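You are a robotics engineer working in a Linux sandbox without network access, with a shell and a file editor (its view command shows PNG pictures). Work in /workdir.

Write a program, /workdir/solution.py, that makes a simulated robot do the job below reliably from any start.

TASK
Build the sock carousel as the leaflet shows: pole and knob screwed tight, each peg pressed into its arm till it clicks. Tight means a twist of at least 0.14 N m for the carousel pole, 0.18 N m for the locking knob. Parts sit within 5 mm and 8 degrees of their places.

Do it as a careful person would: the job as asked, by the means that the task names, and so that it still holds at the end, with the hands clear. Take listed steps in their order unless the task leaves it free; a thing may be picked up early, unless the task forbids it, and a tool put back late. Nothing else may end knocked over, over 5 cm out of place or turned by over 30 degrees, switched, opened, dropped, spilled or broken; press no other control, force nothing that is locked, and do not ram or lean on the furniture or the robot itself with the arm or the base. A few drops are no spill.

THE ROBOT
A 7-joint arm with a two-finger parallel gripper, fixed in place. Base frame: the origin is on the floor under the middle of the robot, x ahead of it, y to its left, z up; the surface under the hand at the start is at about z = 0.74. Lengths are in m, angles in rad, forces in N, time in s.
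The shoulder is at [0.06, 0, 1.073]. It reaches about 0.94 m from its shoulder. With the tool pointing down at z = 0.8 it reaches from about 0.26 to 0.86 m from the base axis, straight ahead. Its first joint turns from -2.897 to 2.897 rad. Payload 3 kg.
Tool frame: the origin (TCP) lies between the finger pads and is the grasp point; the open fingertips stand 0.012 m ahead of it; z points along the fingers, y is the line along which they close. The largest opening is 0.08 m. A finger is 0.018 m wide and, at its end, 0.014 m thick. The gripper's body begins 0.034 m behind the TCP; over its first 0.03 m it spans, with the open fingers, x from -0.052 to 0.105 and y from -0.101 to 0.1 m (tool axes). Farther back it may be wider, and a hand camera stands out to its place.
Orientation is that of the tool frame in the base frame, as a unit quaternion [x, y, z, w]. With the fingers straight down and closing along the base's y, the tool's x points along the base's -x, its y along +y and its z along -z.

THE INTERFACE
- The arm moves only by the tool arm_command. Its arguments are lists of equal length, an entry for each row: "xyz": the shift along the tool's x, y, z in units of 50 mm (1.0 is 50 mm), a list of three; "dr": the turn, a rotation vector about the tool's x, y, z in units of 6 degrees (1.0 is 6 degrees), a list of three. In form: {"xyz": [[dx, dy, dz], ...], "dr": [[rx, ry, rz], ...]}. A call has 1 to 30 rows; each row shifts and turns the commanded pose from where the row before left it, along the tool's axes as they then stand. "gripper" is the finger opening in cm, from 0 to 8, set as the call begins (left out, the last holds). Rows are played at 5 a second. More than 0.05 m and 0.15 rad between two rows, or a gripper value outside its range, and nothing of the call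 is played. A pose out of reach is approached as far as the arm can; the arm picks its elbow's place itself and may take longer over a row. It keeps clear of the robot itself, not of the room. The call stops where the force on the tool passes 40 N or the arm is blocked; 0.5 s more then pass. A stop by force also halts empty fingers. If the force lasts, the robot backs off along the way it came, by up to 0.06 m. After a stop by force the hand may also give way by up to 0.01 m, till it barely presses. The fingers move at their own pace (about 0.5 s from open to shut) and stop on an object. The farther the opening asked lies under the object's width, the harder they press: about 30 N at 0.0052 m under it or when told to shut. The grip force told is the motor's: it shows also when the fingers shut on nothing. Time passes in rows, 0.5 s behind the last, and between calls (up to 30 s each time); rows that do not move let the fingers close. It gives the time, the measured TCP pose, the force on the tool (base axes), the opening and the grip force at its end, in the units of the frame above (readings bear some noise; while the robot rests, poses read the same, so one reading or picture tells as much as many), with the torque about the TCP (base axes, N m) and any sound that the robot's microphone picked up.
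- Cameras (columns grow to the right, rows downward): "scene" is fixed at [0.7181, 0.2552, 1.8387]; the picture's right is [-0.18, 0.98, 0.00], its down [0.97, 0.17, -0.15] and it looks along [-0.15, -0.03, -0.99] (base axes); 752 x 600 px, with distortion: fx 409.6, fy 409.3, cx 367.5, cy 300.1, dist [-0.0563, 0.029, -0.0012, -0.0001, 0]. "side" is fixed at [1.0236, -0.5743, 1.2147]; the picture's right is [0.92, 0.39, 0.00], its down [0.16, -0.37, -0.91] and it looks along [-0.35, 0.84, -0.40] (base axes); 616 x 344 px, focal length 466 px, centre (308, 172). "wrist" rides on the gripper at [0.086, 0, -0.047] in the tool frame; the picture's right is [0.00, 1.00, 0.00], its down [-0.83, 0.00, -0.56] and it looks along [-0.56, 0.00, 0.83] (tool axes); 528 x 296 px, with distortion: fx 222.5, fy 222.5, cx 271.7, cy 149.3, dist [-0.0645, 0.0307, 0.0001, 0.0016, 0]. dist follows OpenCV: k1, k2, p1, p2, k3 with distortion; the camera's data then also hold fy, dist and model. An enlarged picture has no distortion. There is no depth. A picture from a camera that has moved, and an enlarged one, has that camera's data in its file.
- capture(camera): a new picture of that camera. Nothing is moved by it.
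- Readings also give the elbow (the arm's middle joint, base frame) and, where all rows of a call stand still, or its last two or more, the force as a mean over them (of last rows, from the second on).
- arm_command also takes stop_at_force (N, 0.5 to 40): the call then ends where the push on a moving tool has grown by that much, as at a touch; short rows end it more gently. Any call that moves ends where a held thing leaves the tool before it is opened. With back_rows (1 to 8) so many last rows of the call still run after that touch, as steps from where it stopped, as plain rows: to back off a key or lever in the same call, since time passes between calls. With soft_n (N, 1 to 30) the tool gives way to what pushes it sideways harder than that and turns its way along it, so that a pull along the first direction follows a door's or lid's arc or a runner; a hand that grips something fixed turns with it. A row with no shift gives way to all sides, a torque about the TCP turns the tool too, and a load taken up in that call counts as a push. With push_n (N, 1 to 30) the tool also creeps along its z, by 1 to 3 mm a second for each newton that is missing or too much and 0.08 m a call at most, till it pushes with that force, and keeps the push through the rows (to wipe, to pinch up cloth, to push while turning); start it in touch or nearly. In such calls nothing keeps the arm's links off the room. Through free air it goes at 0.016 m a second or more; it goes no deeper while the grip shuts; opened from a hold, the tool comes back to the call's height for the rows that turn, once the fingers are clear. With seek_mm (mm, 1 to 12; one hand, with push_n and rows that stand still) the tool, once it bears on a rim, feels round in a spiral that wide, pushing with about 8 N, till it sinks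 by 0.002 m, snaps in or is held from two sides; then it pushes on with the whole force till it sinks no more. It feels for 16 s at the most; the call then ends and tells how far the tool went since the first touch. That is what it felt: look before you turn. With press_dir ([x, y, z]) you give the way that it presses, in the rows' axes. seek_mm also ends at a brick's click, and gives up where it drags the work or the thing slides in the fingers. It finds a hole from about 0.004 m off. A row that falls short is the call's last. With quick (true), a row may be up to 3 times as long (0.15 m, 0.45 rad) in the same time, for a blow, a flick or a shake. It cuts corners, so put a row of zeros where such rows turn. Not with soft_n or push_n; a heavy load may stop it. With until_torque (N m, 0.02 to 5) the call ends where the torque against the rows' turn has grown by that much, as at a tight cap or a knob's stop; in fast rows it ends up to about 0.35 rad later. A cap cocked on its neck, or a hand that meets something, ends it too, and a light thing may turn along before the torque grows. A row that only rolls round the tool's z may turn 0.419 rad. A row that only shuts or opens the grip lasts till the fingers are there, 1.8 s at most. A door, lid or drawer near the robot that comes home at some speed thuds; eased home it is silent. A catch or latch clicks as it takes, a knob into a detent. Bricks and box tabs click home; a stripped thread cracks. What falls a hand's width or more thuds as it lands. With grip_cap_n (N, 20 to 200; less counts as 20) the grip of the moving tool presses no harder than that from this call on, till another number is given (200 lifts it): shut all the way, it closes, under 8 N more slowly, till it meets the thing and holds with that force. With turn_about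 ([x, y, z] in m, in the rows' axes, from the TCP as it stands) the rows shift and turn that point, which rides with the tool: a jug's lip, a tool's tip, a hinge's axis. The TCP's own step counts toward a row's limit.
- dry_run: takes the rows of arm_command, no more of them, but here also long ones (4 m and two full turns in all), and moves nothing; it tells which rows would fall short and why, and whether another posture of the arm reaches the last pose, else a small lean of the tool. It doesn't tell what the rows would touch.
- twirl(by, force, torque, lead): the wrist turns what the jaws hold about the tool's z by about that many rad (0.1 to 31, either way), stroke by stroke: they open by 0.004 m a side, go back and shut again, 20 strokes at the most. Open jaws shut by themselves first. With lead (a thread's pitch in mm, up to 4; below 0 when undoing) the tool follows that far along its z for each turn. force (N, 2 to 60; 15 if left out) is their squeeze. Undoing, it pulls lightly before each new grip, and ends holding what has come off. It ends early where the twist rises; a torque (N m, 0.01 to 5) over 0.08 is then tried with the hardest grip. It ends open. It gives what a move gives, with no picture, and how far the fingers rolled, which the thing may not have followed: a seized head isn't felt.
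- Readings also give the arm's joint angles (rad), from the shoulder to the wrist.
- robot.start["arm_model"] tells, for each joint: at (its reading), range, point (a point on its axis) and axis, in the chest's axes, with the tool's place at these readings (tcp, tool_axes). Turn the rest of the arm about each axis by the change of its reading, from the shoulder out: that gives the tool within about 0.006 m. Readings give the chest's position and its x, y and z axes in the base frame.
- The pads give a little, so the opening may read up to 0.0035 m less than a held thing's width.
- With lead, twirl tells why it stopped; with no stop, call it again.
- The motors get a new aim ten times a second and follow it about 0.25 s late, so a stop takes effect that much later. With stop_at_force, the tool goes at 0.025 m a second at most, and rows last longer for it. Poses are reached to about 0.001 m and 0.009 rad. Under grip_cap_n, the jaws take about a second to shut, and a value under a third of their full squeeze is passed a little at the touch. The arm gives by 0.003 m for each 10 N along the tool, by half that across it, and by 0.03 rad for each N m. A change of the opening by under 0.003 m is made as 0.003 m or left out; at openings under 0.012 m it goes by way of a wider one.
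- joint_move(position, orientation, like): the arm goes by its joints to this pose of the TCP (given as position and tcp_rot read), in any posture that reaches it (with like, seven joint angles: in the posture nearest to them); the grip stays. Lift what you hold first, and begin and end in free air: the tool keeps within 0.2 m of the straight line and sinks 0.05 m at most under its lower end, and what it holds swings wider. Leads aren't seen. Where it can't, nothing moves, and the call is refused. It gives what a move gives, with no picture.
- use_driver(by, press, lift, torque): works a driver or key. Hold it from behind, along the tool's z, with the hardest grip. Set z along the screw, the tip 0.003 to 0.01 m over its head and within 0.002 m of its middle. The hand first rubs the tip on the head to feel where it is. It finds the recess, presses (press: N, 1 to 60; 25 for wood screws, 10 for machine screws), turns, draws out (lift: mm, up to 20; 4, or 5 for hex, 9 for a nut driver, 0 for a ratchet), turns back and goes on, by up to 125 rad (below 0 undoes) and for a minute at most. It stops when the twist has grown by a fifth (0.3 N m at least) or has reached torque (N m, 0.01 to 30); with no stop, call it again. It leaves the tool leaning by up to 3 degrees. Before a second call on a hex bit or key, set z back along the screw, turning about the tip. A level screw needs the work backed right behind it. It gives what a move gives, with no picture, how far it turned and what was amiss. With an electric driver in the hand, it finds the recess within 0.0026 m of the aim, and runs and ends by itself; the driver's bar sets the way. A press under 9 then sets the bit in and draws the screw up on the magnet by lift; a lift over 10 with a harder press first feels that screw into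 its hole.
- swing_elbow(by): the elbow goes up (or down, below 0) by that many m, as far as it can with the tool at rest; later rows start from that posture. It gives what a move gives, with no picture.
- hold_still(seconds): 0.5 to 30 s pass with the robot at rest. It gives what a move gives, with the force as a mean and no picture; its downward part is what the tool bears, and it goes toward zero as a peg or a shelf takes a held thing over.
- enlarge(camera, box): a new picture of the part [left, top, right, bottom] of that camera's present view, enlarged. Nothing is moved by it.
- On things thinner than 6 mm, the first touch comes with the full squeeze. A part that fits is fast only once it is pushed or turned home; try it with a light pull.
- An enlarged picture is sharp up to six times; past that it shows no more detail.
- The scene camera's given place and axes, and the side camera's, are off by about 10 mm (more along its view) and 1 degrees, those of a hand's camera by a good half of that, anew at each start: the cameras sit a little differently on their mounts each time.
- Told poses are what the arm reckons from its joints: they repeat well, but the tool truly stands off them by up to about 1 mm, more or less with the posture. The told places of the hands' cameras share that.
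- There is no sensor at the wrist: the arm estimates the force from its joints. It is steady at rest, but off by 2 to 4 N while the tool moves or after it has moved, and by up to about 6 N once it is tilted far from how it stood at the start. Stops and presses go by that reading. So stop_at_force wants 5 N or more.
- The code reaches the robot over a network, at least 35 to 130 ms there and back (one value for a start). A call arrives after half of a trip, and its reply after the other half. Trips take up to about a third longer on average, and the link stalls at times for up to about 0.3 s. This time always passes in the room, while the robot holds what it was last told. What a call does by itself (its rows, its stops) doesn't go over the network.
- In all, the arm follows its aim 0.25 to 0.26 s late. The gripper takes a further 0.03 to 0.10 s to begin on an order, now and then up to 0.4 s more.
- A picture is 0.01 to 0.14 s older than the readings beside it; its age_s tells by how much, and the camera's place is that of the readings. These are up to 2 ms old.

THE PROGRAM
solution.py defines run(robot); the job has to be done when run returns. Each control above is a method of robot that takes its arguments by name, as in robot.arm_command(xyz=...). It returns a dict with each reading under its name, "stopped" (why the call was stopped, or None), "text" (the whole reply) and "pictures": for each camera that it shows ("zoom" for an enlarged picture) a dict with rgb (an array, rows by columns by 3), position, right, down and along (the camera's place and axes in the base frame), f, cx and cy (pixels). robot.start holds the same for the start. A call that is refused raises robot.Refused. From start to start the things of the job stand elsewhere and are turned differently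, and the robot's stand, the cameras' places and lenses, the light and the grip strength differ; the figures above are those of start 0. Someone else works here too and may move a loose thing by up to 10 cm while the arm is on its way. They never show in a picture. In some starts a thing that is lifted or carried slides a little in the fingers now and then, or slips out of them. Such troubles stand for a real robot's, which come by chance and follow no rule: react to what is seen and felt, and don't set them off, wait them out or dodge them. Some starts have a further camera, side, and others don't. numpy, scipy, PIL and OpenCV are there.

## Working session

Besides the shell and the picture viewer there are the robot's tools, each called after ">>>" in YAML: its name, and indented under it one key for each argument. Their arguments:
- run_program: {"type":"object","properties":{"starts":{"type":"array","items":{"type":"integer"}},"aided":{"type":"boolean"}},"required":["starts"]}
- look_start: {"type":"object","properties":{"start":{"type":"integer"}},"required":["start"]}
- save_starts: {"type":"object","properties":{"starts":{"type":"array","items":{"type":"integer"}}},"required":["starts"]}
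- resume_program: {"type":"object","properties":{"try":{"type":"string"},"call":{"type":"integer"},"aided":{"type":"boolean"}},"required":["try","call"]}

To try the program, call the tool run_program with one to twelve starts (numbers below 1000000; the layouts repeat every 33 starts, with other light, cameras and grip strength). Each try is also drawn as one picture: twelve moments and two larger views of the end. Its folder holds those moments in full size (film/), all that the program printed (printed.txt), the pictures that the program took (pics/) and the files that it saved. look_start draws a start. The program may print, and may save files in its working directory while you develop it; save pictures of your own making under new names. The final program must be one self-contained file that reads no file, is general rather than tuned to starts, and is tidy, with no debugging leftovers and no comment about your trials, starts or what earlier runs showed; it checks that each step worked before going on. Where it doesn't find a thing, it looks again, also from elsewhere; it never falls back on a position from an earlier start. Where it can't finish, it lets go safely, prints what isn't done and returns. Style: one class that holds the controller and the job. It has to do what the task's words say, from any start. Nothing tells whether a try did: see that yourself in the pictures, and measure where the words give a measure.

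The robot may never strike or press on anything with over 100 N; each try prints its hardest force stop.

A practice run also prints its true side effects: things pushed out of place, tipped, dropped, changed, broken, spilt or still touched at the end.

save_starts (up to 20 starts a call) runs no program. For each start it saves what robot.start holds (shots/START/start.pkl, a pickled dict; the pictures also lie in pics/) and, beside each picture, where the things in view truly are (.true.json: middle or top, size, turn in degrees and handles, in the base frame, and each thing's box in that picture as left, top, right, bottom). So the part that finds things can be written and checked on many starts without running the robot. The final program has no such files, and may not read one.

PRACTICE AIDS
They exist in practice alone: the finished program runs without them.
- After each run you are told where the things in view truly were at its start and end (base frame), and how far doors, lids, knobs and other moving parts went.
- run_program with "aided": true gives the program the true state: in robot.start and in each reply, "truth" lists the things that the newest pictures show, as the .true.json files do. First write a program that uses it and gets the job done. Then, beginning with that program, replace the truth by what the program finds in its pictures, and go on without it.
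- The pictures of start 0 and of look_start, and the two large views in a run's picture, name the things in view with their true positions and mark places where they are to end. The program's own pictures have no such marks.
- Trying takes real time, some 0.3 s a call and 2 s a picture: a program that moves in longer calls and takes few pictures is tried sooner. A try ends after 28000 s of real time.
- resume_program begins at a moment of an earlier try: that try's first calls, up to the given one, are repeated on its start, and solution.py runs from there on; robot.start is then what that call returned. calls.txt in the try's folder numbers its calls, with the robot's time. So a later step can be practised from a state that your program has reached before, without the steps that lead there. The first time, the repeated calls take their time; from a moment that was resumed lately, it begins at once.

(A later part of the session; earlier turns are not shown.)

```bash
cd /workdir && cat src/30_shapes.py; cat x/dev.py x/full.py; cat d.sh s.sh ev.sh res.sh
```

```text
# ---------------------------------------------------------------- shapes (given in mm, kept in m)

def circle(radius, z, centre=(0, 0), count=40):
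    a = np.arange(count) * 2 * np.pi / count
    return np.stack([centre[0] + radius * np.cos(a), centre[1] + radius * np.sin(a), np.full(count, z)], 1)


def lathe(*profile, centre=(0, 0), count=40):
    return np.vstack([circle(radius, z, centre, count) for radius, z in profile])


def block(x, y, z):
    return np.array(list(itertools.product(x, y, z)), float)


def rim(points, closed=True):
    """Sharp edges round a face that looks up, the face lying to the left of their way."""
    points = np.array(points, float)
    edges = np.stack([points, np.roll(points, -1, 0)], 1)
    return edges if closed else edges[:-1]


def make_shape(colour, solids, rims=(), outlined=True, spacing=3.0, floor=-np.inf):
    """A body as a union of convex solids, with a cloud of points on its surface above floor."""
    pieces, cloud = [], []
    for points in solids:
        hull = ConvexHull(points * MM)
        faces = np.unique(hull.equations.round(6), axis=0)
        corners = hull.points[hull.vertices]
        middle = corners.mean(0)
        pieces.append(Record(corners=corners, faces=faces, middle=middle,
                             radius=np.linalg.norm(corners - middle, axis=1).max()))
        for a, b, c in hull.points[hull.simplices]:
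            n = int(max(np.linalg.norm(e) for e in (a - b, b - c, c - a)) / (0.7 * spacing * MM)) + 1
            i, j = np.triu_indices(n + 1)
            cloud.append(a + np.outer(i / n, b - a) + np.outer(1 - j / n, c - a))
    cloud = np.vstack(cloud)
    cloud = cloud[cloud[:, 2] > floor * MM]
    cloud = cloud[np.unique(np.floor(cloud / (spacing * MM)), axis=0, return_index=True)[1]]
    return Record(colour=colour, pieces=pieces, cloud=cloud, outlined=outlined,
                  corners=np.vstack([piece.corners for piece in pieces]),
                  rims=np.vstack(rims) * MM if len(rims) else np.zeros((0, 2, 3)))


def hub_shape():
    top = []
    slot = [(31.78, -3.76), (25.1, -3.76), (25.1, -7.25), (14.6, -7.25), (14.6, 7.25), (25.1, 7.25), (25.1, 3.76)]
    arc = [(32 * np.cos(a), 32 * np.sin(a)) for a in np.linspace(6.75, 65.25, 13)[:-1] * DEG]
    for k in range(5):
        top += [about_z(k * 72 * DEG) @ (x, y, 27) for x, y in slot + arc]
    return make_shape('blue', [lathe((32, 0), (32, 27)), lathe((12, 27), (12, 39), (11, 40))],
                      [rim(top), rim(circle(6.22, 40)[::-1]), rim(circle(11.05, 40))], outlined=False)


def arm_shape():
    """The arm's origin lies on the hub's axis, level with the arm's underside."""
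    ring = circle(13.6, 10, (RING_RADIUS / MM, 0))
    web = np.vstack([block((24.7, 49.5), (-3.5, 3.5), (0, 22)), block((125,), (-3.5, 3.5), (0, 10))])
    side = [(24.7, 6.9, 22), (24.7, 3.5, 22), (49.5, 3.5, 22), (124, 3.5, 10.2)]
    top = side[::-1] + [(15, 6.9, 22), (15, -6.9, 22)] + [(x, -y, z) for x, y, z in side]
    return make_shape('white', [block((15, 24.7), (-6.9, 6.9), (0, 22)), web, np.vstack([ring, ring * (1, 1, 0)])],
                      [rim(top, False), rim(np.roll(ring, -22, 0)[:37], False),
                       rim(circle(8, 10, (RING_RADIUS / MM, 0))[::-1])], outlined=False)


def tray_shape(half_width, with_rack):
    x, y = half_width, 150
    solids = [block((-x, x), (-y, y), (0, 4))]
    for side in (1, -1):
        solids += [block((side * x, side * (x - 3)), (-y, y), (4, 12)), block((-x, x), (side * y, side * (y - 3)), (4, 12))]
    if not with_rack:
        return make_shape('green', solids, floor=4.5)
    near, far = RACK_LINE - 11.8, RACK_LINE + 11.8
    solids += [block((-117, 117), (near, far), (47.5, 54)), lathe((4, 4), (4, 14), centre=(70, 105), count=8)]
    solids += [block((side * 117, side * 113.4), (near, far), (4, 47.5)) for side in (1, -1)]
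    rims = [rim([(-117, near, 54), (117, near, 54), (117, far, 54), (-117, far, 54)])]
    rims += [rim(circle(8, 54, (x, RACK_LINE), 16)[::-1]) for x in RACK_HOLES]
    return make_shape('green', solids, rims, floor=4.5)


def leaflet_shape():
    face = np.vstack([block((-210, 210), (-96.5, -93), (0,)), block((-210, 210), (39, 42.5), (265,))])
    return make_shape('white', [face], spacing=8)


def finger_solids(opening, side):
    """One finger in the tool's axes, for an opening in mm."""
    tip = block((-8.8, 8.8), (0, 14), (-6, 12))
    pad = block((-8.8, 8.8), (0, 9), (-16, -6))
    shank = np.vstack([block((-10.5, 10.5), (7, 15), (-6,)), block((-10.5, 10.5), (13, 26.5), (-24, -35))])
    return [(points + (0, opening / 2, 0)) * (1, side, 1) for points in (tip, pad, shank)]


RING_RADIUS = 137.4 * MM
RACK_LINE, RACK_HOLES = -104.8, (-100, -50, 0, 50, 100)
SHAPES = {
    'arm tray': tray_shape(110, False),
    'peg tray': tray_shape(124.6, True),
    'leaflet': leaflet_shape(),
    'foot': make_shape('white', [lathe((80, 0), (80, 10), (78, 12), (20, 20), count=90), lathe((19, 20), (14.1, 30)),
                                 lathe((4, 30), (4, 41), (3, 42))], [rim(circle(14.1, 30)), rim(circle(3, 42))], spacing=5),
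    'pole': make_shape('white', [lathe((13, 0), (13, 16), (11, 19)), lathe((11, 19), (11, 111)),
                                 lathe((11, 111), (16, 117), (16, 121.3)), lathe((6, 121.3), (6, 161.3)),
                                 lathe((4, 161.3), (4, 171), (3, 172))]),
    'hub': hub_shape(),
    'arm': arm_shape(),
    'knob': make_shape('pink', [lathe((30.3, 0), (30.3, 2.3), (19, 6)), lathe((19, 6), (19, 25.5), (17.2, 28), (9, 31), (1, 32))]),
    'peg': make_shape('pink', [lathe((11, 46.5), (11, 55.8), (10.3, 57), (6, 59.4), (1, 60)), lathe((7.6, 35.5), (7.6, 46.5)),
                               np.vstack([block((-5.8, 5.8), (-4, 4), (10.6, 35.5)), block((-3.6, 3.6), (-4, 4), (0,))])]),
}
# Shadows blur the outline of a hub or an arm that stands on something; otherwise it counts.
OUTLINES = {**SHAPES, 'arm': Record(**{**vars(SHAPES['arm']), 'outlined': True}), 'hub': Record(**{**vars(SHAPES['hub']), 'rims': []})}


def lying(thing):
    return thing.pose[2, 2] < 0.9


def overturned(thing):
    """Whether a part has to be set upright before it can go on."""
    return lying(thing) and thing.kind in ('hub', 'arm', 'knob')



# ---- development wrapper (not part of the final program)
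import pickle,time,copy
np.set_printoptions(precision=4,suppress=True,linewidth=170)
_dbg=open('debug.txt','w')
def dbg(*a): print(*a,file=_dbg,flush=True)
class Counted:
    def __init__(self,r): self.r=r;self.n=0;self.start=r.start;self.Refused=r.Refused
    def __getattr__(self,k):
        def f(**a): self.n+=1;return getattr(self.r,k)(**a)
        return f
class Dev(CarouselBuilder):
    def __init__(self,robot):
        self.log=[];self.errors=[];self.quiet=False;self.calls=0;self.truth=robot.start.get('truth')
        super().__init__(Counted(robot));self.snaps={}
    def snap(self,why):
        d={k:v for k,v in vars(self).items() if k not in('robot','log','snaps','errors','missing')};d['reply']={k:v for k,v in self.reply.items() if k!='pictures'}
        memo={}
        for t in self.things:
            if getattr(t,'view',None) is not None: memo[id(t.view)]=t.view.n
        self.snaps[self.robot.n]=copy.deepcopy(d,memo);dbg('@ %d %s'%(self.robot.n,why))
    def advance(self):
        self.snap('advance %s %d'%(self.missing()[0],self.failures));return super().advance()
    def restore(self,folder,n):
        self.log,snaps=pickle.load(open(folder+'/log.pkl','rb')),pickle.load(open(folder+'/snaps.pkl','rb'));vars(self).update(snaps[n])
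        if hasattr(self,'robot'): self.robot.n=n
        for t in self.things:
            t.view=self.log[t.view]['view'];t.view.smooth=cv2.GaussianBlur(t.view.rgb.astype(np.float32),(0,0),.8)
    def note(self,r):
        super().note(r)
        if r.get('truth'): self.truth=r['truth']
        known=('time_s','position','tcp_rot','wrist_','opening','grasp_force','joint','elbow','chest','mean force','stops so far')
        extra=[l[:110] for l in r['text'].split('\n') if l and not l.startswith(known)]
        self.calls+=1;dbg('   .%d'%self.robot.n,r['time_s'],np.round(np.array(r['position'])*1e3,1),'F',r['wrist_force'],'Mz',r['wrist_torque'][2],'o',r['opening'],'q',np.round(self.joints,1).tolist(),*extra)
        return r
    def look(self,target,half):
        v=super().look(target,half);v.n=len(self.log);v.fits=[]
        w=copy.copy(v);w.smooth=None;self.log.append(dict(view=w,error=self.camera_error,tool=self.tool,truth=self.truth,things=[(t.kind,t.pose) for t in self.things]));dbg('look',v.n);return v
    def fit(self,things,views,*a,**k):
        r=super().fit(things,views,*a,**k);T=r.motion@things[0].pose
        if not self.quiet: dbg('  fit',things[0].kind,[v.n for v in views],'match',np.round(r.matches,2),'n',r.count,np.round(r.values[:3]*1e3,1),np.round(r.values[3:]/DEG,1),'at',np.round(T[:3,3]*1e3,1),'tilt %.1f'%(np.arccos(min(1,T[2,2]))/DEG))
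        if not self.quiet: views[-1].fits+=[(t.kind,inverse(self.camera(views[-1]))@r.motion@t.pose,r.match) for t in things]
        return r
    def discover(self,view,*a):
        self.quiet=True;t=super().discover(view,*a);self.quiet=False
        if t: dbg('  found',t.kind,np.round(self.middle(t)*1e3,1),'tilt %.0f merit %.2f'%(np.arccos(min(1,t.pose[2,2]))/DEG,t.merit));view.fits.append((t.kind,inverse(self.camera(view))@t.pose,t.merit))
        return t
    def plan(self,kind):
        p=super().plan(kind)
        if not p: dbg('  plan none',[np.round(self.middle(t)*1e3) for t in self.wanted(kind)]);return p
        T=p.path[0]
        dbg('  plan',kind,np.round(self.middle(p.thing)*1e3),'c%.1f slant %.0f lean %.0f w%.0f o%.0f'%(p.cost,np.arccos(-T[2,2])/DEG,np.arcsin(T[2,1])/DEG,p.width/MM,p.opening/MM),'rough' if p.rough else '','stage' if p.socket.base is None else '',len(p.path),'in_hand',np.round(p.in_hand[:3,3]*1e3,1));return p
    def plan_shove(self,kind):
        p=super().plan_shove(kind)
        if p: T=p.path[0];dbg('  plan shove',np.round(T[:3,3]*1e3),np.round((T-p.path[1])[:3,3]*1e3),'slant %.0f c%.1f'%(np.arccos(-T[2,2])/DEG,p.cost))
        return p
    def calibrate(self,foot):
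        super().calibrate(foot);dbg('  cal',np.round(self.camera_error[:3,3]*1e3,1),np.round(turn_between(np.eye(4),self.camera_error)/DEG,2),foot.pose[:3,3])
    def save(self):
        for e in self.log: e['view']=copy.copy(e['view']);e['view'].smooth=None
        for s in self.snaps.values(): s['wide'].smooth=s['wide'].rgb=None
        pickle.dump(self.log,open('log.pkl','wb'));pickle.dump(self.snaps,open('snaps.pkl','wb'))
def _trace(name):
    f=getattr(Dev,name)
    def g(self,*a,**k):
        dbg('>',name,*[x.kind if hasattr(x,'kind') else x for x in a if isinstance(x,(str,int,float)) or hasattr(x,'kind')]);t=time.process_time()
        try: return f(self,*a,**k)
        except Exception as e:
            if not hasattr(e,'told'): e.told=1;dbg('!',name,repr(e)[:200]);self.errors.append('%s@%d: %s'%(name,self.reply['time_s'],str(e)[:60]))
            raise
        finally:
            if time.process_time()-t>3: dbg('<',name,'cpu %.1f'%(time.process_time()-t))
    setattr(Dev,name,g)
for _n in 'travel jump view_from observe survey calibrate pick put_down attach insert release check_seated screw_pole tighten_pole twirl screw_knob press_peg locate_carousel plan plan_shove slide return_tray'.split():
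    if hasattr(Dev,_n): _trace(_n)
def run(robot):
    c=Dev(robot)
    try: c.build()
    finally:
        c.save();import resource;print('t %d cpu %.0f MB %d'%(c.reply['time_s'],time.process_time(),resource.getrusage(0).ru_maxrss/1024),len(c.errors),'; '.join(list(dict.fromkeys(c.errors))[:5]))
#!/bin/bash
# d.sh RUN FROM_PATTERN N [all]
f=/workdir/runs/$1/debug.txt
if [ -z "$4" ]; then awk -v p="$2" '$0~p{f=1} f' $f | grep -v "^   \.\|^> travel\|^> observe\|^> plan\|^< " | sed -e 's/  */ /g' | cut -c1-150 | head -$3
else awk -v p="$2" '$0~p{f=1} f' $f | grep -v "^> travel\|^> observe\|^> plan\|^< " | sed -e 's/  */ /g; s/, / /g; s/stops so far.*at 40 N//; s/the force on the tool changed.*/touch/' | cut -c1-170 | head -$3; fi
#!/bin/bash
# s.sh RUN from to
sed -n "$2,$3p" /workdir/runs/$1/debug.txt | grep -v "^> travel\|^> observe\|^> plan\|^< " | sed -e 's/  */ /g; s/, / /g; s/ q \[[^]]*\]//; s/the force on the tool changed.*/touch/; s/the tool went since the first touch/went/' | cut -c1-170
#!/bin/bash
# ev.sh PATTERN NLINES files
p=$1;k=$2;shift;shift
for f in "$@"; do grep -n "$p" $f | cut -d: -f1 | head -${M:-9} | while read n; do echo "== $(echo $f | cut -d/ -f2):$n $(head -$n $f | grep '  plan' | tail -1 | sed 's/  */ /g' | cut -c1-90) $(head -$n $f | grep '^> ' | tail -1)"; head -$n $f | grep "^   \." | tail -$k | sed -e 's/  */ /g; s/, / /g; s/ q \[[^]]*\]//; s/ Mz [-0-9.]*//; s/; the commanded.*//' | cut -c1-170; done; done
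#!/bin/bash
# res.sh RUN CALL [steps]
cd /workdir; cat > /tmp/res.py <<F
def run(robot):
    robot.start.setdefault('pictures',{})['wrist']=dict(rgb=np.zeros((8,8,3),np.uint8),f=1,cx=1,cy=1,right=X,down=Y,along=Z,position=X)
    c=Dev(robot);c.restore('/workdir/runs/$1',$2);m=c.missing;stop=max(len(m())-${3:-99},0);c.missing=lambda:m()*(len(m())>stop)
    try: c.build()
    finally:
        c.save();print('t %d cpu %.0f'%(c.reply['time_s'],time.process_time()),len(c.errors),'; '.join(list(dict.fromkeys(c.errors))[:5]))
F
./mk.sh /tmp/res.py
```

```bash
cd /workdir && ls runs | tail -12; grep -n "check_seated\|^@\|^!" runs/036_start69/debug.txt | head -30; cat src/60_plan.py | sed -n 1,110p
```

```text
035_start76
035_start78
036_start69
036_start72
036_start74
036_start75
036_start77
036_start79
036_start80
036_start81
036_start82
036_start84
88:@ 23 advance pole 0
116:! travel RuntimeError('the pole is not in the fingers')
119:> check_seated pole pole
123:@ 37 advance pole 0
138:! twirl RuntimeError('the pole is not seen on the carousel')
139:@ 42 advance pole 1
154:! twirl RuntimeError('the pole is not seen on the carousel')
155:@ 47 advance pole 2
169:! twirl RuntimeError('the pole is not seen on the carousel')
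170:@ 51 advance pole 3
185:! twirl RuntimeError('the pole is not seen on the carousel')
186:@ 55 advance pole 4
200:! twirl RuntimeError('the pole is not seen on the carousel')
201:@ 59 advance pole 5
216:! twirl RuntimeError('the pole is not seen on the carousel')
217:@ 63 advance pole 6
231:! twirl RuntimeError('the pole is not seen on the carousel')
232:@ 67 advance pole 7
246:! twirl RuntimeError('the pole is not seen on the carousel')
247:@ 71 advance pole 8
261:! twirl RuntimeError('the pole is not seen on the carousel')
262:@ 75 advance pole 9
276:! twirl RuntimeError('the pole is not seen on the carousel')
277:@ 79 advance pole 10
292:! twirl RuntimeError('the pole is not seen on the carousel')
293:@ 83 advance pole 11
307:! twirl RuntimeError('the pole is not seen on the carousel')

    # ------------------------------------------------------------ planning

    def clearance(self, path, opening, obstacles, joints=()):
        """The hand's least gap along straight moves through the poses, and the arm's at those with joints given."""
        def stations():
            yield path[0], None
            yield from zip(path, joints)
            for start, end in zip(path, path[1:]):
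                way = start[:3, 3] - end[:3, 3]
                for part in np.linspace(0, 1, int(np.linalg.norm(way) / (8 * MM)) + 1, endpoint=False):
                    yield shifted(end, part * way), None

        gap = np.inf
        for tool, posture in stations():
            gap = min(gap, self.room(tool, opening, obstacles, posture))
            if gap < LEAST_GAP:
                break
        return gap

    def easiest(self, paths, opening, obstacles, extra=0.0, most_lean=0.35):
        """The cost and the index of the path (a list of tool poses) with the least strain and slant that is clear."""
        paths, best = np.array(paths), (np.inf, None)
        costs = awkwardness(paths[:, 0], most_lean) + extra + self.whim(len(paths))
        costs[self.above_ground(paths[:, 0], hand_corners(opening)) < LEAST_GAP] = np.inf
        usable = np.flatnonzero(np.isfinite(costs))
        if not len(usable):
            return best
        joints, strains = best_postures(paths[usable], 64)
        joints, costs = joints.reshape(len(usable), -1, 7), costs[usable] + strains.reshape(len(usable), -1).max(1)
        costs[np.abs(np.diff(joints[..., 6], axis=1)).max(1, initial=0) > 1.5] = np.inf
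        for k in np.argsort(costs):
            if costs[k] >= best[0]:
                break
            gap = self.clearance(paths[usable[k]], opening, obstacles, joints[k])
            if gap >= LEAST_GAP and costs[k] + tightness(gap) < best[0]:
                best = costs[k] + tightness(gap), usable[k]
        return best

    @staticmethod
    def seat(socket):
        """The pose in which a part is let go in the socket."""
        if socket.base is None:
            return socket.seat
        T = socket.base.pose @ socket.seat
        return pose(T[:3, 3], about_z(bearing(T[:3, 0])))

    def placing(self, in_hand, width, socket, obstacles):
        """The best way to bring a part that is held like that into the socket, or None."""
        if not socket.base and socket.righting:
            return self.righting(in_hand, width, socket, obstacles)
        drops = np.repeat([0] if socket.base else [0, 3 * MM, 7 * MM], socket.spins)
        seats = [shifted(self.seat(socket), drop * Z) @ pose(rotation=about_z(2 * np.pi * k / socket.spins)) for k, drop in enumerate(drops)]
        tools = np.array(seats) @ inverse(in_hand)
        paths = [[T, backed(T), T, shifted(T, (socket.depth + HOVER) * Z)] for T in tools]
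        cost, k = self.easiest(paths, min(width + RELEASE, 0.08), obstacles, 200 * drops)
        if k is None:
            return None
        if socket.base:
            nose = apply(inverse(self.mount) @ in_hand, JOINS[socket.kind].nose - [0 * Z, 10 * MM * Z])
            cost += 1.5 * np.any(np.abs(pixels(self.wide, nose) - self.wide.size / 2) > self.wide.size / 2 - 10)
        return Record(cost=cost + socket.cost, socket=socket, tool=tools[k], seat=seats[k])

    def righting(self, in_hand, width, place, obstacles):
        """Like placing, for an overturned part: it is let go low and as nearly upright as can be, to topple the rest of the way."""
        shape, is_arm, opening = SHAPES[place.kind], place.kind == 'arm', min(width + RELEASE, 0.08)
        angles = itertools.product(range(0, 360, 30), range(-60, 61, 10), (-60, 60) if is_arm else (0,))
        tools = np.array([pose(rotation=facing_down(*np.array(triple) * DEG)) for triple in angles])
        turned, middle = tools @ in_hand, np.append(shape.cloud.mean(0), 1)
        tools[:, :, 3] += place.seat @ middle - turned @ middle
        heights = self.above_ground(tools, apply(in_hand, shape.corners))
        drops = np.maximum(1.5 * MM, 12 * MM + heights - self.above_ground(tools, hand_corners(opening)))
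        tools[:, 2, 3] += drops - heights
        extra = 3 * np.arccos(0.999 * turned[:, 2, 2]) + 70 * drops + 4 * is_arm * (1 - turned[:, :3, 0] @ place.seat[:3, 0])
        cost, k = self.easiest([[T, backed(T), T, shifted(T, (place.depth + HOVER) * Z)] for T in tools], opening, obstacles, extra, 1)
        return None if k is None else Record(cost=cost / 2 + place.cost, socket=place, tool=tools[k], seat=tools[k] @ in_hand)

    def grasps(self, thing, neighbours, rough=False):
        """The grasps of a thing that are not plainly blocked, cheapest first, with what it takes to check them further."""
        grasps = make_grasps(thing.kind, thing.pose, rough)
        tools, costs = grasps.tools, grasps.costs + awkwardness(grasps.tools) + 0.4 * len(thing.misses)
        costs += np.minimum(0.4, 5 * np.linalg.norm(tools[:, :2, 3] - self.aim[:2, 3], axis=1))
        costs += 0.06 * (3 - np.einsum('nij,ij->n', tools[:, :3, :3], self.aim[:3, :3]))
        for miss in thing.misses:
            costs += (np.einsum('nij,ij->n', tools[:, :3, :3], miss[:3, :3]) > 2.9) & (np.abs(tools - miss)[:, :3, 3].max(1) < 8 * MM)
        for width in np.unique(grasps.widths):
            some = np.flatnonzero((grasps.widths == width) & np.isfinite(costs))
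            costs[some[self.above_ground(tools[some], hand_corners(width + 5 * MM)) < LEAST_GAP]] = np.inf
        grasps.beside = self.obstacles(neighbours, thing.pose[:3, 3])
        others, top = grasps.beside.data, apply(thing.pose, SHAPES[thing.kind].corners)[:, 2].max()
        grasps.around = self.obstacles([thing, *neighbours], thing.pose[:3, 3])
        grasps.overhead = cKDTree(np.vstack([others[others[:, 2] > top + 4 * MM], np.zeros(3)]))
        order, near = np.argsort(costs)[:np.isfinite(costs).sum()], grasps.around.query_ball_point(self.middle(thing), 0.14)
        for point in grasps.around.data[np.random.default_rng(0).permutation(near)[:200]]:
            local = np.einsum('ni,nij->nj', point - tools[order, :3, 3], tools[order, :3, :3])
            order = order[~inside_hand(local, grasps.widths[order] + 5 * MM)]
        grasps.thing, grasps.costs, grasps.order, grasps.strains, grasps.ways = thing, costs, order, {}, {}
        return grasps

    def grasp_strain(self, grasps, k):
        """The arm's strain in a grasp; infinite if the hand has no room there, open or shut."""
        if k not in grasps.strains:
            tool, opening, grasps.strains[k] = grasps.tools[k], grasps.widths[k] + 5 * MM, np.inf
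            if opening < 0.08 and self.room(tool, opening, grasps.around) >= LEAST_GAP:
                gap = self.room(tool, opening - 6 * MM, grasps.beside)
                (joints,), (cost,) = best_postures(tool, 64)
                if np.isfinite(cost) and min(gap, self.room(tool, opening, grasps.around, joints)) >= LEAST_GAP:
                    grasps.strains[k] = cost + tightness(gap)
        return grasps.strains[k]
```

```bash
cd /workdir && ./s.sh 036_start69 100 156; sed -n 110,280p src/60_plan.py
```

```text
 fit peg tray [11] match [0.94] n 70 [-0.9 1.2 -0. ] [ 0. 0. -0.1 -0. ] at [634.2 154.6 740. ] tilt 0.0
 fit pole [11] match [1.] n 106 [0.2 0.3 0.8] [ 0.6 -0.5 0. 0. ] at [734.2 227.3 757.2] tilt 88.5
 fit pole [10 11] match [0.95 1. ] n 165 [-0. -0.1 -0.2] [ 0.2 -0.6 0. 0. ] at [734.2 227.2 757.3] tilt 88.7
 plan pole [742. 153. 759.] c1.2 slant 30 lean 0 w22 o36 2 in_hand [68.3 0. 50.1]
 .28 77.2 [743.1 144.2 826.5] F [-0.3 1.2 -1.0] Mz -0.14 o 0.0362
 .29 80.2 [743.5 143.2 766.8] F [-2.5 -0.7 0.6] Mz -0.18 o 0.0362
 .30 81.1 [743.5 143.3 766.5] F [-2.4 -0.2 0.3] Mz -0.13 o 0.0209
 .31 84.1 [742.9 143.2 826.5] F [0.1 1.7 -2.2] Mz -0.17 o 0.0209
> insert
 .32 91.1 [612.6 303.1 857.4] F [0.9 1.5 2.3] Mz 0.21 o 0.0206
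 .33 97.7 [469.9 370.7 891.6] F [-0.6 0.9 3.6] Mz 0.09 o 0.0206
 .34 99.2 [448.7 374.9 901.8] F [-0.1 0.6 4.0] Mz -0.09 o 0.0 stopped in row 4: the held thing left the tool; the commanded pose is now the measured one
! travel RuntimeError('the pole is not in the fingers')
 .35 100.0 [448.9 374.9 901.9] F [-0.1 0.6 4.0] Mz -0.09 o 0.0
 .36 101.1 [448.9 374.9 901.9] F [0.0 0.6 4.0] Mz -0.1 o 0.0799
> check_seated pole pole
look 12
 fit pole [12] match [0.48] n 123 [-0.5 1.6 -0.1] [-0.1 -0. 0. 0. ] at [441.6 373.3 774.9] tilt 0.1
@ 37 advance pole 0
> screw_pole pole
> twirl pole 0.152 0.026
 .38 102.4 [448.9 374.9 901.9] F [0.0 0.5 3.9] Mz -0.1 o 0.0265
 .39 106.6 [441.8 373.8 972.2] F [-1.7 -1.2 1.9] Mz 0.14 o 0.0265
look 13
 fit pole [13] match [0.11] n 89 [ 1.2 -0.6 -1. ] [-0. -0. -0. -0.] at [442.8 372.7 773.9] tilt 0.1
 fit pole [13] match [0.11] n 93 [-2. -6.8 0.8] [ 0. -0. 0. 0.] at [439.6 366.5 775.7] tilt 0.1
> locate_carousel
> view_from 0.38
 .41 111.3 [ 432.7 321. 1116.9] F [-1.1 -0.8 0.8] Mz -0.05 o 0.0265
look 14
 fit foot [14] match [1.] n 52 [ 0.2 2.5 -0. ] [-0. 0. 0.1 0. ] at [442.2 374.3 740. ] tilt 0.0
! twirl RuntimeError('the pole is not seen on the carousel')
@ 42 advance pole 1
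> screw_pole pole
> twirl pole 0.152 0.026
 .43 113.5 [441.7 375.7 971.7] F [-1.3 -0.4 -0.9] Mz 0.1 o 0.0265
look 15
 fit pole [15] match [0.1] n 90 [-1.4 0.8 0.9] [-0. -0. 0. 0.] at [440.4 376.6 775.8] tilt 0.1
 fit pole [15] match [0.12] n 92 [-2.6 3.4 0.3] [ 0. -0. -0. -0.] at [439.2 379.2 775.1] tilt 0.1
> locate_carousel
> view_from 0.38
 .45 114.6 [441.5 375.6 971.7] F [-1.3 -0.4 -1.0] Mz 0.1 o 0.0265 out of reach approached as far as the arm can: row 1
 .46 116.6 [ 391.1 286.2 1103.9] F [-0.5 -0.2 0.1] Mz 0.03 o 0.0265
look 16
 fit foot [16] match [1.] n 55 [ 2.1 1.2 -0. ] [-0. 0. 0. 0.] at [444.3 375.6 740. ] tilt 0.0
! twirl RuntimeError('the pole is not seen on the carousel')
@ 47 advance pole 2
> screw_pole pole

    def way_out(self, grasps, k):
        """The best clear path from a grasp up into the open, which also serves to get there; or None."""
        if k in grasps.ways:
            return grasps.ways[k]
        thing, tool, best = grasps.thing, grasps.tools[k], None
        ahead, exits = unit(np.cross(tool[:3, 1], Z)), [(0, [0.06 * Z])]
        if thing.kind == 'peg' and not lying(thing):
            exits += [(0.6 + abs(side), [0.052 * Z, side * ahead]) for side in (0.03, -0.03, 0.06, -0.06)]
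        else:
            exits += [(0.3, [-0.04 * tool[:3, 2], 0.04 * Z])] * int(-0.99 < tool[2, 2] < -0.5)
            exits += [(0.6 + abs(side), [rise * Z, side * ahead, 0.06 * Z])
                      for side in (0.025, -0.025, 0.05, -0.05, 0.08, -0.08) for rise in (0.003, 0.011)]
        load = apply(grasps.gripped[k], SHAPES[thing.kind].cloud[::4])
        for cost, steps in exits:
            if best and cost >= best.cost:
                break
            offsets = np.cumsum([np.zeros(3), *steps, 0.08 * Z], axis=0)
            swept = np.vstack([np.linspace(a, b, 12) for a, b in zip(offsets, offsets[1:])])
            path = [shifted(tool, offset) for offset in offsets]
            if grasps.overhead.query(load + swept[:, None], distance_upper_bound=4 * MM)[0].min() < 4 * MM:
                continue
            for spare, penalty in ((5, 0.7), (9, 0.25), (14, 0)):
                opening = min(grasps.widths[k] + spare * MM, 0.08)
                gap = self.clearance(path, opening, grasps.around)
                if min(gap, self.above_ground(tool[None], hand_corners(opening))[0]) < LEAST_GAP:
                    break
                if (not best or cost + penalty + tightness(gap) < best.cost) and np.isfinite(best_postures(path[:-1], 64)[1]).all():
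                    best = Record(cost=cost + penalty + tightness(gap), path=path[:-1], opening=opening)
        grasps.ways[k] = best
        return best

    def best_plan(self, choices, sockets, placings, bound=12):
        """The cheapest of the things' grasps that leads to one of the sockets; placings keeps what was worked out."""
        best, least = None, min((socket.cost for socket in sockets), default=np.inf)
        for grasps in choices:
            obstacles, enough = self.obstacles(self.others(grasps.thing)), len(placings) + 300
            for k in grasps.order:
                if grasps.costs[k] + least >= bound or best and overturned(grasps.thing) and len(placings) > enough:
                    break
                if grasps.costs[k] + self.grasp_strain(grasps, k) + least >= bound:
                    continue
                in_hand, cost = inverse(grasps.tools[k]) @ grasps.gripped[k], grasps.costs[k] + grasps.strains[k]
                for socket in sockets:
                    held = np.append(20 * in_hand[:3, 2 if socket.spins > 5 else 0:3], 250 * in_hand[:3, 3])
                    key = id(socket), tuple(np.rint(held).astype(int))
                    if cost + socket.cost >= bound:
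                        continue
                    if key not in placings:
                        placings[key] = self.placing(in_hand, grasps.widths[k], socket, obstacles)
                    if not placings[key] or cost + placings[key].cost >= bound:
                        continue
                    way = self.way_out(grasps, k)
                    if way and cost + placings[key].cost + way.cost < bound:
                        bound = cost + placings[key].cost + way.cost
                        best = Record(cost=bound, thing=grasps.thing, width=grasps.widths[k], rough=grasps.rough,
                                      in_hand=in_hand, opening=way.opening, path=way.path, socket=socket)
        return best

    def open_sockets(self, kind):
        """The sockets that wait for such a part, the farthest first."""
        waiting = [socket for socket in self.sockets if socket.kind == kind]
        return sorted(waiting, key=lambda socket: -np.linalg.norm(apply(self.seat(socket), 0.05 * X)[:2]))

    def from_foot(self, points):
        return np.linalg.norm((points - self.known('foot')[0].pose[:3, 3])[..., :2], axis=-1)

    def shut_in(self, points, margin=0.0):
        """Which points the carousel's arms make hard to get at: those under them, and those so far that the forearm lies low."""
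        return (self.from_foot(points) < 0.19 + margin) | (np.linalg.norm(points[..., :2], axis=-1) > 0.9 - margin)

    def wanted(self, kind):
        """The loose parts to choose from. Pegs are wanted before their turn only where they would stay shut in."""
        return [thing for thing in self.known(kind, False)
                if self.open_sockets(kind) or self.shut_in(self.middle(thing)) and (lying(thing) or self.tray_home is None)]

    def resting_places(self, thing, placings):
        """Free places to put a part down on, turned so that a new grasp takes it to the carousel."""
        fixed = [other for other in self.things if other.kind in ('foot', 'peg tray', 'arm tray')]
        outline = ConvexHull(np.vstack([apply(other.pose, SHAPES[other.kind].corners)[:, :2] for other in fixed]))
        spots = np.stack(np.meshgrid(*np.linspace(outline.min_bound, outline.max_bound, 60).T, [TABLE]), -1).reshape(-1, 3)
        spots[:, 2] = self.ground(spots)
        spots = spots[(spots[:, 2] <= TRAY_FLOOR) & ~(self.shut_in(spots, 0.04) & (thing.kind == 'peg'))]
        neighbours, cloud, places = self.others(thing), SHAPES[thing.kind].cloud, []
        points = self.obstacles(neighbours).data
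        taken, tall = cKDTree(points[::2, :2]), cKDTree(points[points[:, 2] > TABLE + 0.03, :2])
        worth = 0.4 * np.minimum(tall.query(spots[:, :2])[0], 0.15) - 0.02 * np.linalg.norm(spots - thing.pose[:3, 3], axis=1)
        worth -= 0.15 * np.abs(np.linalg.norm(spots[:, :2], axis=1) - 0.66)
        stances = [pose(rotation=about_z(yaw)) @ STANCES[thing.kind][0].rest for yaw in np.arange(0, 360, 30) * DEG]
        for turned in stances + [np.eye(4)] * int(thing.kind == 'pole' and not lying(thing)):
            covers = spots[:, None, :2] + apply(turned, cloud[::len(cloud) // 40])[:, :2]
            space = np.minimum(taken.query(covers, distance_upper_bound=0.05)[0].min(1), 0.05)
            inside = (covers @ outline.equations[:, :2].T + outline.equations[:, 2]).max((1, 2)) < 0
            merit = np.where(inside & (space > 8 * MM), worth + space, -np.inf)
            part = Record(kind=thing.kind, pose=shifted(turned, spots[merit.argmax()]), misses=[])
            if merit.max() < -1:
                continue
            if self.open_sockets(thing.kind):
                plan = self.best_plan([self.grasps(part, neighbours)], self.open_sockets(thing.kind), placings, 6)
            else:  # a peg that has to wait is best laid with its head towards the robot
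                plan = Record(cost=0.4 * angle_between(part.pose[:2, 2], -part.pose[:2, 3]))
            if plan:
                places.append(Record(kind=thing.kind, base=None, seat=shifted(part.pose, 1.5 * MM * Z), depth=0.01, cost=plan.cost,
                                     spins=24 if thing.kind == 'peg' and not lying(thing) else 1, righting=overturned(thing)))
        return sorted(places, key=lambda place: place.cost)[:3 if overturned(thing) else None]

    def possible(self, choices):
        """Those of the things' sets of grasps in which at least one grasp can be made."""
        return [grasps for grasps in choices if any(self.grasp_strain(grasps, k) < np.inf and self.way_out(grasps, k) for k in grasps.order)]

    def plan(self, kind):
        """Chooses a part and a grasp that leads straight to a socket, or else to a place for a new grasp; or None."""
        loose, placings, direct = self.wanted(kind), {}, None
        choices = [self.grasps(thing, self.others(thing)) for thing in loose if not overturned(thing)]
        for socket in self.open_sockets(kind):
            direct = self.best_plan(choices, [socket], placings, direct.cost if direct else 12) or direct
            if direct and (direct.cost < 3.2 or kind == 'peg' and not lying(direct.thing)):
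                return direct
        lying_pegs = list(filter(lying, self.known('peg', False)))
        choices += [self.grasps(thing, self.others(thing), rough=True) for thing in loose if lying(thing) and kind != 'pole']
        # Where there is no other way, the fingers may push lying pegs aside.
        choices = self.possible(choices) or self.possible([self.grasps(thing, self.others(thing, *lying_pegs)) for thing in loose])
        if not choices:
            return None
        places = [place for place in self.resting_places(choices[0].thing, placings) if not direct or place.cost < direct.cost - 1.5]
        return self.best_plan(choices, places, placings) or direct

    def plan_shove(self, kind):
        """A plan to push a part that no grasp reaches towards open ground, with the shut fingertips."""
        loose = [thing for thing in self.wanted(kind) if kind not in ('peg', 'pole') or lying(thing)]
        if not loose or not self.open_sockets(kind):
            return None
        thing = loose[self.failures % len(loose)]
        cloud, obstacles = apply(thing.pose, SHAPES[kind].cloud[::2]), self.obstacles(self.others(thing), thing.pose[:3, 3])
        points = obstacles.data[obstacles.data[:, 2] < TABLE + 0.1]
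        low, tall = cKDTree(points[:, :2]), cKDTree(points[np.abs(points[:, 2] - TABLE) > 0.02, :2])
        strokes, best = [], None
        for (site, _, cost), angle in itertools.product(SITES[kind], np.arange(0, 360, 15) * DEG):
            site = apply(thing.pose, np.array(site) * MM)
            carried = np.linalg.norm(cloud - site, axis=1) < 0.025
            for length in (0.01, 0.017, 0.026, 0.04):
                moved = cloud + length * heading(angle)
                cost += 15 * np.isfinite(obstacles.query(moved, distance_upper_bound=3 * MM)[0]).mean()
                moved = moved[carried, :2]
                space = np.minimum(low.query(moved)[0], 0.02) + np.interp(tall.query(moved)[0], (0, 0.04, 0.11), (0, 0.04, 0.06))
                strokes.append((cost + 200 * np.mean(2 * np.maximum(np.linalg.norm(moved, axis=1) - 0.9, 0) - space), site, angle, length))
        costs = np.array([stroke[0] for stroke in strokes]) + self.whim(len(strokes))
        for k in np.argsort(costs):
            if best and costs[k] + 1 >= best.cost:
                break
            paths = self.stroke_paths(cloud, *strokes[k][1:])
            extra, choice = self.easiest(paths, 0, obstacles) if paths else (np.inf, None)
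            if costs[k] + extra < (best.cost if best else np.inf):
                best = Record(cost=costs[k] + extra, thing=thing, path=paths[choice], opening=0, socket=None)
        return best

    def stroke_paths(self, cloud, site, angle, length):
        """Paths, last pose first, on which the shut fingertips meet a part near the site and push it on by length."""
        paths, way, steps = [], heading(angle), np.arange(-0.09, 0.01, 3 * MM)
        lane = cloud[np.abs((cloud - site) @ heading(angle + np.pi / 2)) < 0.025][::2]
        for skew, pitch, rise in itertools.product((0, 30, -30, 60, -60, 90, -90, 180), (0, 20, -20, 35, 45, 52), (-5, 0)):
            axes = facing_down(angle + skew * DEG, pitch * DEG)
            corners = hand_corners(0)[np.abs(hand_corners(0)[:, 2]) < 0.013] @ axes.T
            tool = pose(site - 8 * MM * axes[:, 2] * (1, 1, 0) + (rise * MM - corners[:, 2].min()) * Z, axes)
            local = apply(inverse(tool), lane - steps[:, None, None] * way)
            touches = inside_hand(local.reshape(-1, 3), 0).reshape(len(steps), -1).any(1)
            if touches.any() and not touches[0]:
                start, end = (shifted(tool, (steps[touches.argmax()] + extra) * way) for extra in (-9 * MM, length))
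                paths.append([end, start, backed(start, 0.06)])
        return paths
```

```bash
cd /workdir && cat src/50_robot.py
```

```text
# ---------------------------------------------------------------- the job

FIXTURES = ('peg tray', 'arm tray', 'foot', 'leaflet')
PART_COUNTS = {'pole': 1, 'hub': 1, 'arm': 5, 'knob': 1, 'peg': 5}
SEARCH_ORDER = ('hub', 'knob', 'peg', 'arm', 'pole')
THREAD_PITCH, THREAD_TURNS = 1.25, {'pole': 4, 'knob': 6}
LEAST_GAP = 0.5 * MM
HUB_YAW = 44 * DEG  # from straight away from the robot to a slot
# How each part goes on: onto what, where it is let go in that thing's axes, how far it goes in before that,
# the point of it that goes in first, and in how many turns about its axis it may stand.
JOINS = {kind: Record(base=base, seat=np.array(seat) * MM, depth=depth * MM, nose=np.array(nose) * MM, spins=spins)
         for kind, base, seat, depth, nose, spins in (
             ('pole', 'foot', (0, 0, 35), 7, (0, 0, 0), 24), ('hub', 'pole', (0, 0, 121.3), 50.7, (0, 0, 0), 5),
             ('arm', 'hub', (0, 0, 5), 22, (20, 0, 0), 1), ('knob', 'hub', (0, 0, 33.5), 17.2, (0, 0, 0), 24),
             ('peg', 'arm', (RING_RADIUS / MM, 0, -22), 32, (0, 0, 0), 24))}


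class CarouselBuilder:
    """Drives the robot through the leaflet's steps. A step that goes wrong raises RuntimeError and is tried again."""

    def __init__(self, robot):
        self.robot = robot
        self.things = []
        self.sockets = []
        self.held = None
        self.clicks = 0
        self.searches = 0
        self.failures = 0
        self.early_tries = 5
        self.tray_home = None
        self.last_seen = None
        self.fallen = set()
        self.camera_error = np.eye(4)
        self.note(robot.start)
        self.aim = self.tool
        self.wide = make_view(robot.start['pictures']['wrist'])
        self.mount = inverse(self.tool) @ self.wide.told

    # ------------------------------------------------------------ what is known

    def note(self, reply):
        self.reply = reply
        self.tool = pose(reply['position'], Rotation.from_quat(reply['tcp_rot']).as_matrix())
        self.joints = np.array(reply['joint angles'])
        self.clicks += any('snap' in line or 'click' in line for line in reply['text'].splitlines() if 'heard' in line)
        if self.held:
            self.held.pose = self.tool @ self.held.in_hand
        return reply

    def known(self, kind, attached=None):
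        return [thing for thing in self.things if thing.kind == kind and attached in (None, thing.attached)]

    def others(self, *things):
        return [other for other in self.things if not any(other is thing for thing in things)]

    def carousel(self):
        return [thing for thing in self.things if thing.attached]

    def forget(self, thing):
        self.things = self.others(thing)
        self.last_seen = self.middle(thing)
        self.fallen.add(thing.kind)

    @staticmethod
    def middle(thing):
        return apply(thing.pose, SHAPES[thing.kind].cloud.mean(0))

    def whim(self, count):
        """Random costs that grow with each failure in a row, so that a step is tried in another way."""
        return 0.3 * min(self.failures, 6) * np.random.default_rng(self.failures).random(count)

    def ground(self, points):
        """The height of the table, a tray's floor or the foot under points; infinite out of the workspace."""
        distance = np.linalg.norm(points[:, :2], axis=1)
        height = np.where((distance > 0.22) & (distance < 1.25), TABLE, np.inf)
        for tray in self.known('arm tray') + self.known('peg tray'):
            inside = np.abs(apply(inverse(tray.pose), points)[:, :2]) < SHAPES[tray.kind].corners.max(0)[:2]
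            height[inside.all(1)] = TRAY_FLOOR
        for foot in self.known('foot'):
            distance = np.linalg.norm(points[:, :2] - foot.pose[:2, 3], axis=1)
            height = np.where(distance < 0.08, TABLE + np.interp(distance, (0.02, 0.08), (0.02, 0.012)), height)
        return height

    def obstacles(self, things=None, around=None):
        """The things' surface points as a search tree; given a point, only those that matter near it."""
        points = np.vstack([np.zeros((1, 3))] + [apply(thing.pose, SHAPES[thing.kind].cloud)
                                                 for thing in (self.things if things is None else things) if thing is not self.held])
        if around is not None:
            points = points[(np.linalg.norm(points - around, axis=1) < 0.28) | (points[:, 2] > TABLE + 0.1) | (points[:, 2] == 0)]
        return cKDTree(points)

    @staticmethod
    def room(tool, opening, obstacles, joints=None, cap=5 * MM):
        """The least gap, up to cap, between the hand (and, given the joints, the arm) and the obstacles."""
        gap = hand_distance((obstacles.data - tool[:3, 3]) @ tool[:3, :3], opening, cap)
        if joints is not None:
            balls = apply(pose(*link_frames(joints)[4]), FOREARM[:, :3])
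            swayed = balls + SWAY[:, None, None] * heading(bearing(balls[0]) + np.pi / 2)
            gap = min(gap, (np.minimum(obstacles.query(swayed)[0], balls[:, 2] - TABLE - 0.025) - FOREARM[:, 3]).min())
        return gap

    def load(self):
        """Points of the held part in the tool's axes."""
        return apply(self.held.in_hand, SHAPES[self.held.kind].cloud[::8]) if self.held else np.zeros((1, 3))

    def leeway(self, tool, obstacles, joints):
        """The least gap, up to 3 cm, between the robot with its load and the obstacles."""
        return min(self.room(tool, self.reply['opening'], obstacles, joints, 0.03), obstacles.query(apply(tool, self.load()))[0].min())

    def above_ground(self, tools, points):
        """For each tool pose, the height over the ground of the lowest of the points that ride with it."""
        placed = points @ tools[:, :3, :3].transpose(0, 2, 1) + tools[:, None, :3, 3]
        ground = np.minimum(self.ground(placed.reshape(-1, 3)), TABLE + 0.02).reshape(placed.shape[:2])
        return (placed[..., 2] - ground).min(1)

    # ------------------------------------------------------------ moving

    def command(self, shifts=((0, 0, 0),), turns=((0, 0, 0),), **options):
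        reply = self.robot.arm_command(xyz=(np.array(shifts) / 0.05).tolist(), dr=(np.array(turns) / (6 * DEG)).tolist(), **options)
        self.note(reply)
        if reply['stopped'] or 'push_n' in options:
            self.aim = self.tool
        if self.held and reply['opening'] < 2.5 * MM:
            lost, self.held = self.held, None
            self.forget(lost)
            raise RuntimeError(f'the {lost.kind} is not in the fingers')
        return reply

    def follow(self, path, step=0.045, swing=0.14, **options):
        """Plays straight moves through the poses. Returns whether the last was reached without a stop."""
        shifts, turns, start = [], [], self.aim
        for goal in path:
            shift, spin = goal[:3, 3] - start[:3, 3], turn_between(start, goal)
            count = int(max(np.linalg.norm(shift) / step, np.linalg.norm(spin) / swing)) + 1
            shifts += [shift @ start[:3, :3] @ turn(spin * k / count) / count for k in range(count)]
            turns += [spin / count] * count
            start = goal
        self.aim = start
        for k in range(0, len(shifts), 30):
            if self.command(shifts[k:k + 30], turns[k:k + 30], **options)['stopped']:
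                return False
        if np.linalg.norm(self.tool[:3, 3] - start[:3, 3]) > 8 * MM or np.linalg.norm(turn_between(self.tool, start)) > 3 * DEG:
            self.aim = self.tool
            return False
        return True

    def move(self, *path, **options):
        if not self.follow(path, **options):
            raise RuntimeError('the hand was stopped on its way')

    def trim(self):
        """In free air, corrects the aim by half its gap to the measured pose; the other half is taken for friction."""
        self.aim = nudged(self.aim, 0.5 * np.append(apply(inverse(self.aim), self.tool[:3, 3]), turn_between(self.aim, self.tool)))

    def settle(self, goal, tolerance=0.35 * MM):
        """Moves to goal through free air and takes out what the arm's friction leaves of the way."""
        for _ in range(4):
            self.move(goal)
            self.trim()
            if np.linalg.norm(goal[:2, 3] - self.tool[:2, 3]) < tolerance:
                break

    def grip(self, opening):
        if abs(min(opening, 0.08) - self.reply['opening']) > MM:
            self.command(gripper=100 * min(opening, 0.08))

    def route(self, goal, height):
        """A way to goal that crosses over at no less than height, as tool poses with their postures."""
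        ends = [shifted(T, max(0, height - T[2, 3]) * Z) for T in (self.aim, goal)]
        (last,), (cost,) = best_postures(ends[1])
        if np.isinf(cost):
            return None
        options = postures(ends[0][None], 200)[0]
        first = options[np.nan_to_num(((options - self.joints) ** 2).sum(1), nan=99).argmin()]
        if np.isnan(first).any():  # the arm is too stretched to rise
            first, ends[0] = self.joints, self.aim
        count = int(np.abs(last - first).max() / 0.06) + 2
        sweep = np.linspace(first, last, count)
        way = [(pose(p, R), q) for p, R, q in zip(*link_frames(sweep)[-1], sweep)]
        rises = [[(shifted(T, lift * Z), None) for lift in np.arange(0, (end - T)[2, 3], 0.02)] for T, end in zip((self.aim, goal), ends)]
        return rises[0] + way + rises[1][::-1] + [(goal, None)]

    def travel(self, goal):
        """Goes to goal by the lowest way that keeps the hand, the arm and what is held clear of everything."""
        self.raise_elbow()
        obstacles, riding, best = self.obstacles(), np.vstack([self.load(), hand_corners(self.reply['opening'])]), None
        for height in TABLE + np.array([0, 0.12, 0.18, 0.24, 0.3, 0.36, 0.44]):
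            way = self.route(goal, height)
            if way is None:
                continue
            tools = np.array([T for T, _ in way])
            gaps = np.minimum([self.leeway(T, obstacles, q) for T, q in way], self.above_ground(tools, riding) / 1.5)
            across = np.array([q is not None for _, q in way])
            away = np.linalg.norm(tools[:, None, :3, 3] - tools[[0, -1], :3, 3], axis=2)
            wanted = np.minimum(np.where(across, 0.025, 0.004), (gaps[[0, -1]] - 1.5 * MM + 0.3 * away).min(1))
            lack = (wanted - gaps).max()
            if best is None or lack < best[0]:
                best = lack, tools, across
            if lack <= 0:
                break
        if best is None or best[0] > 15 * MM:
            self.back_off(obstacles)
            raise RuntimeError('there is no free way for the hand')
        _, tools, across = best
        crossing = tools[across]
        if self.follow([crossing[0], *self.thinned(crossing), goal]):
            return self.trim()
        if self.reply['stopped'] and 'force' in self.reply['stopped']:
            raise RuntimeError('the hand met something')
        self.follow([shifted(self.aim, max(0, TABLE + 0.4 - self.aim[2, 3]) * Z)])
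        self.jump(shifted(goal, max(0, TABLE + 0.38 - goal[2, 3]) * Z))
        self.move(goal)

    def back_off(self, obstacles):
        """Takes the hand a short way in the direction that leaves it the most room."""
        ways = [0.05 * unit(heading(angle) + rise * Z) for angle in np.arange(0, 360, 30) * DEG for rise in (0, 1)]
        paths = [[shifted(self.aim, part * way) for part in (0.15, 0.3, 0.5, 0.75, 1)] for way in ways]
        paths = [path for path in paths if np.isfinite(best_postures(path[-1])[1][0])]
        gaps = np.array([[self.leeway(T, obstacles, None) for T in path] for path in paths])
        if paths:
            self.follow(paths[(3 * gaps.min(1) + gaps.mean(1)).argmax()][-1:], step=0.01, stop_at_force=9)

    @staticmethod
    def thinned(path):
        """As few of the poses as keep each step within about one row."""
        kept = [path[0]]
        for here, after in zip(path[1:-1], path[2:]):
            if np.linalg.norm(after[:3, 3] - kept[-1][:3, 3]) > 0.044 or np.linalg.norm(turn_between(kept[-1], after)) > 0.135:
                kept.append(here)
        return kept[1:] + [path[-1]]

    def jump(self, goal):
        joints, cost = best_postures(goal)
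        if np.isinf(cost[0]):
            raise RuntimeError('that pose is out of reach')
        self.note(self.robot.joint_move(position=goal[:3, 3].tolist(), like=joints[0].tolist(),
                                        orientation=Rotation.from_matrix(goal[:3, :3]).as_quat().tolist()))
        self.aim = goal

    def raise_elbow(self):
        """Brings the elbow back up where turning the wrist has swung it out."""
        if abs(self.joints[2] - best_postures(self.aim)[0][0, 2]) > 0.7:
            self.note(self.robot.swing_elbow(by=0.3))
            self.aim = self.tool
```

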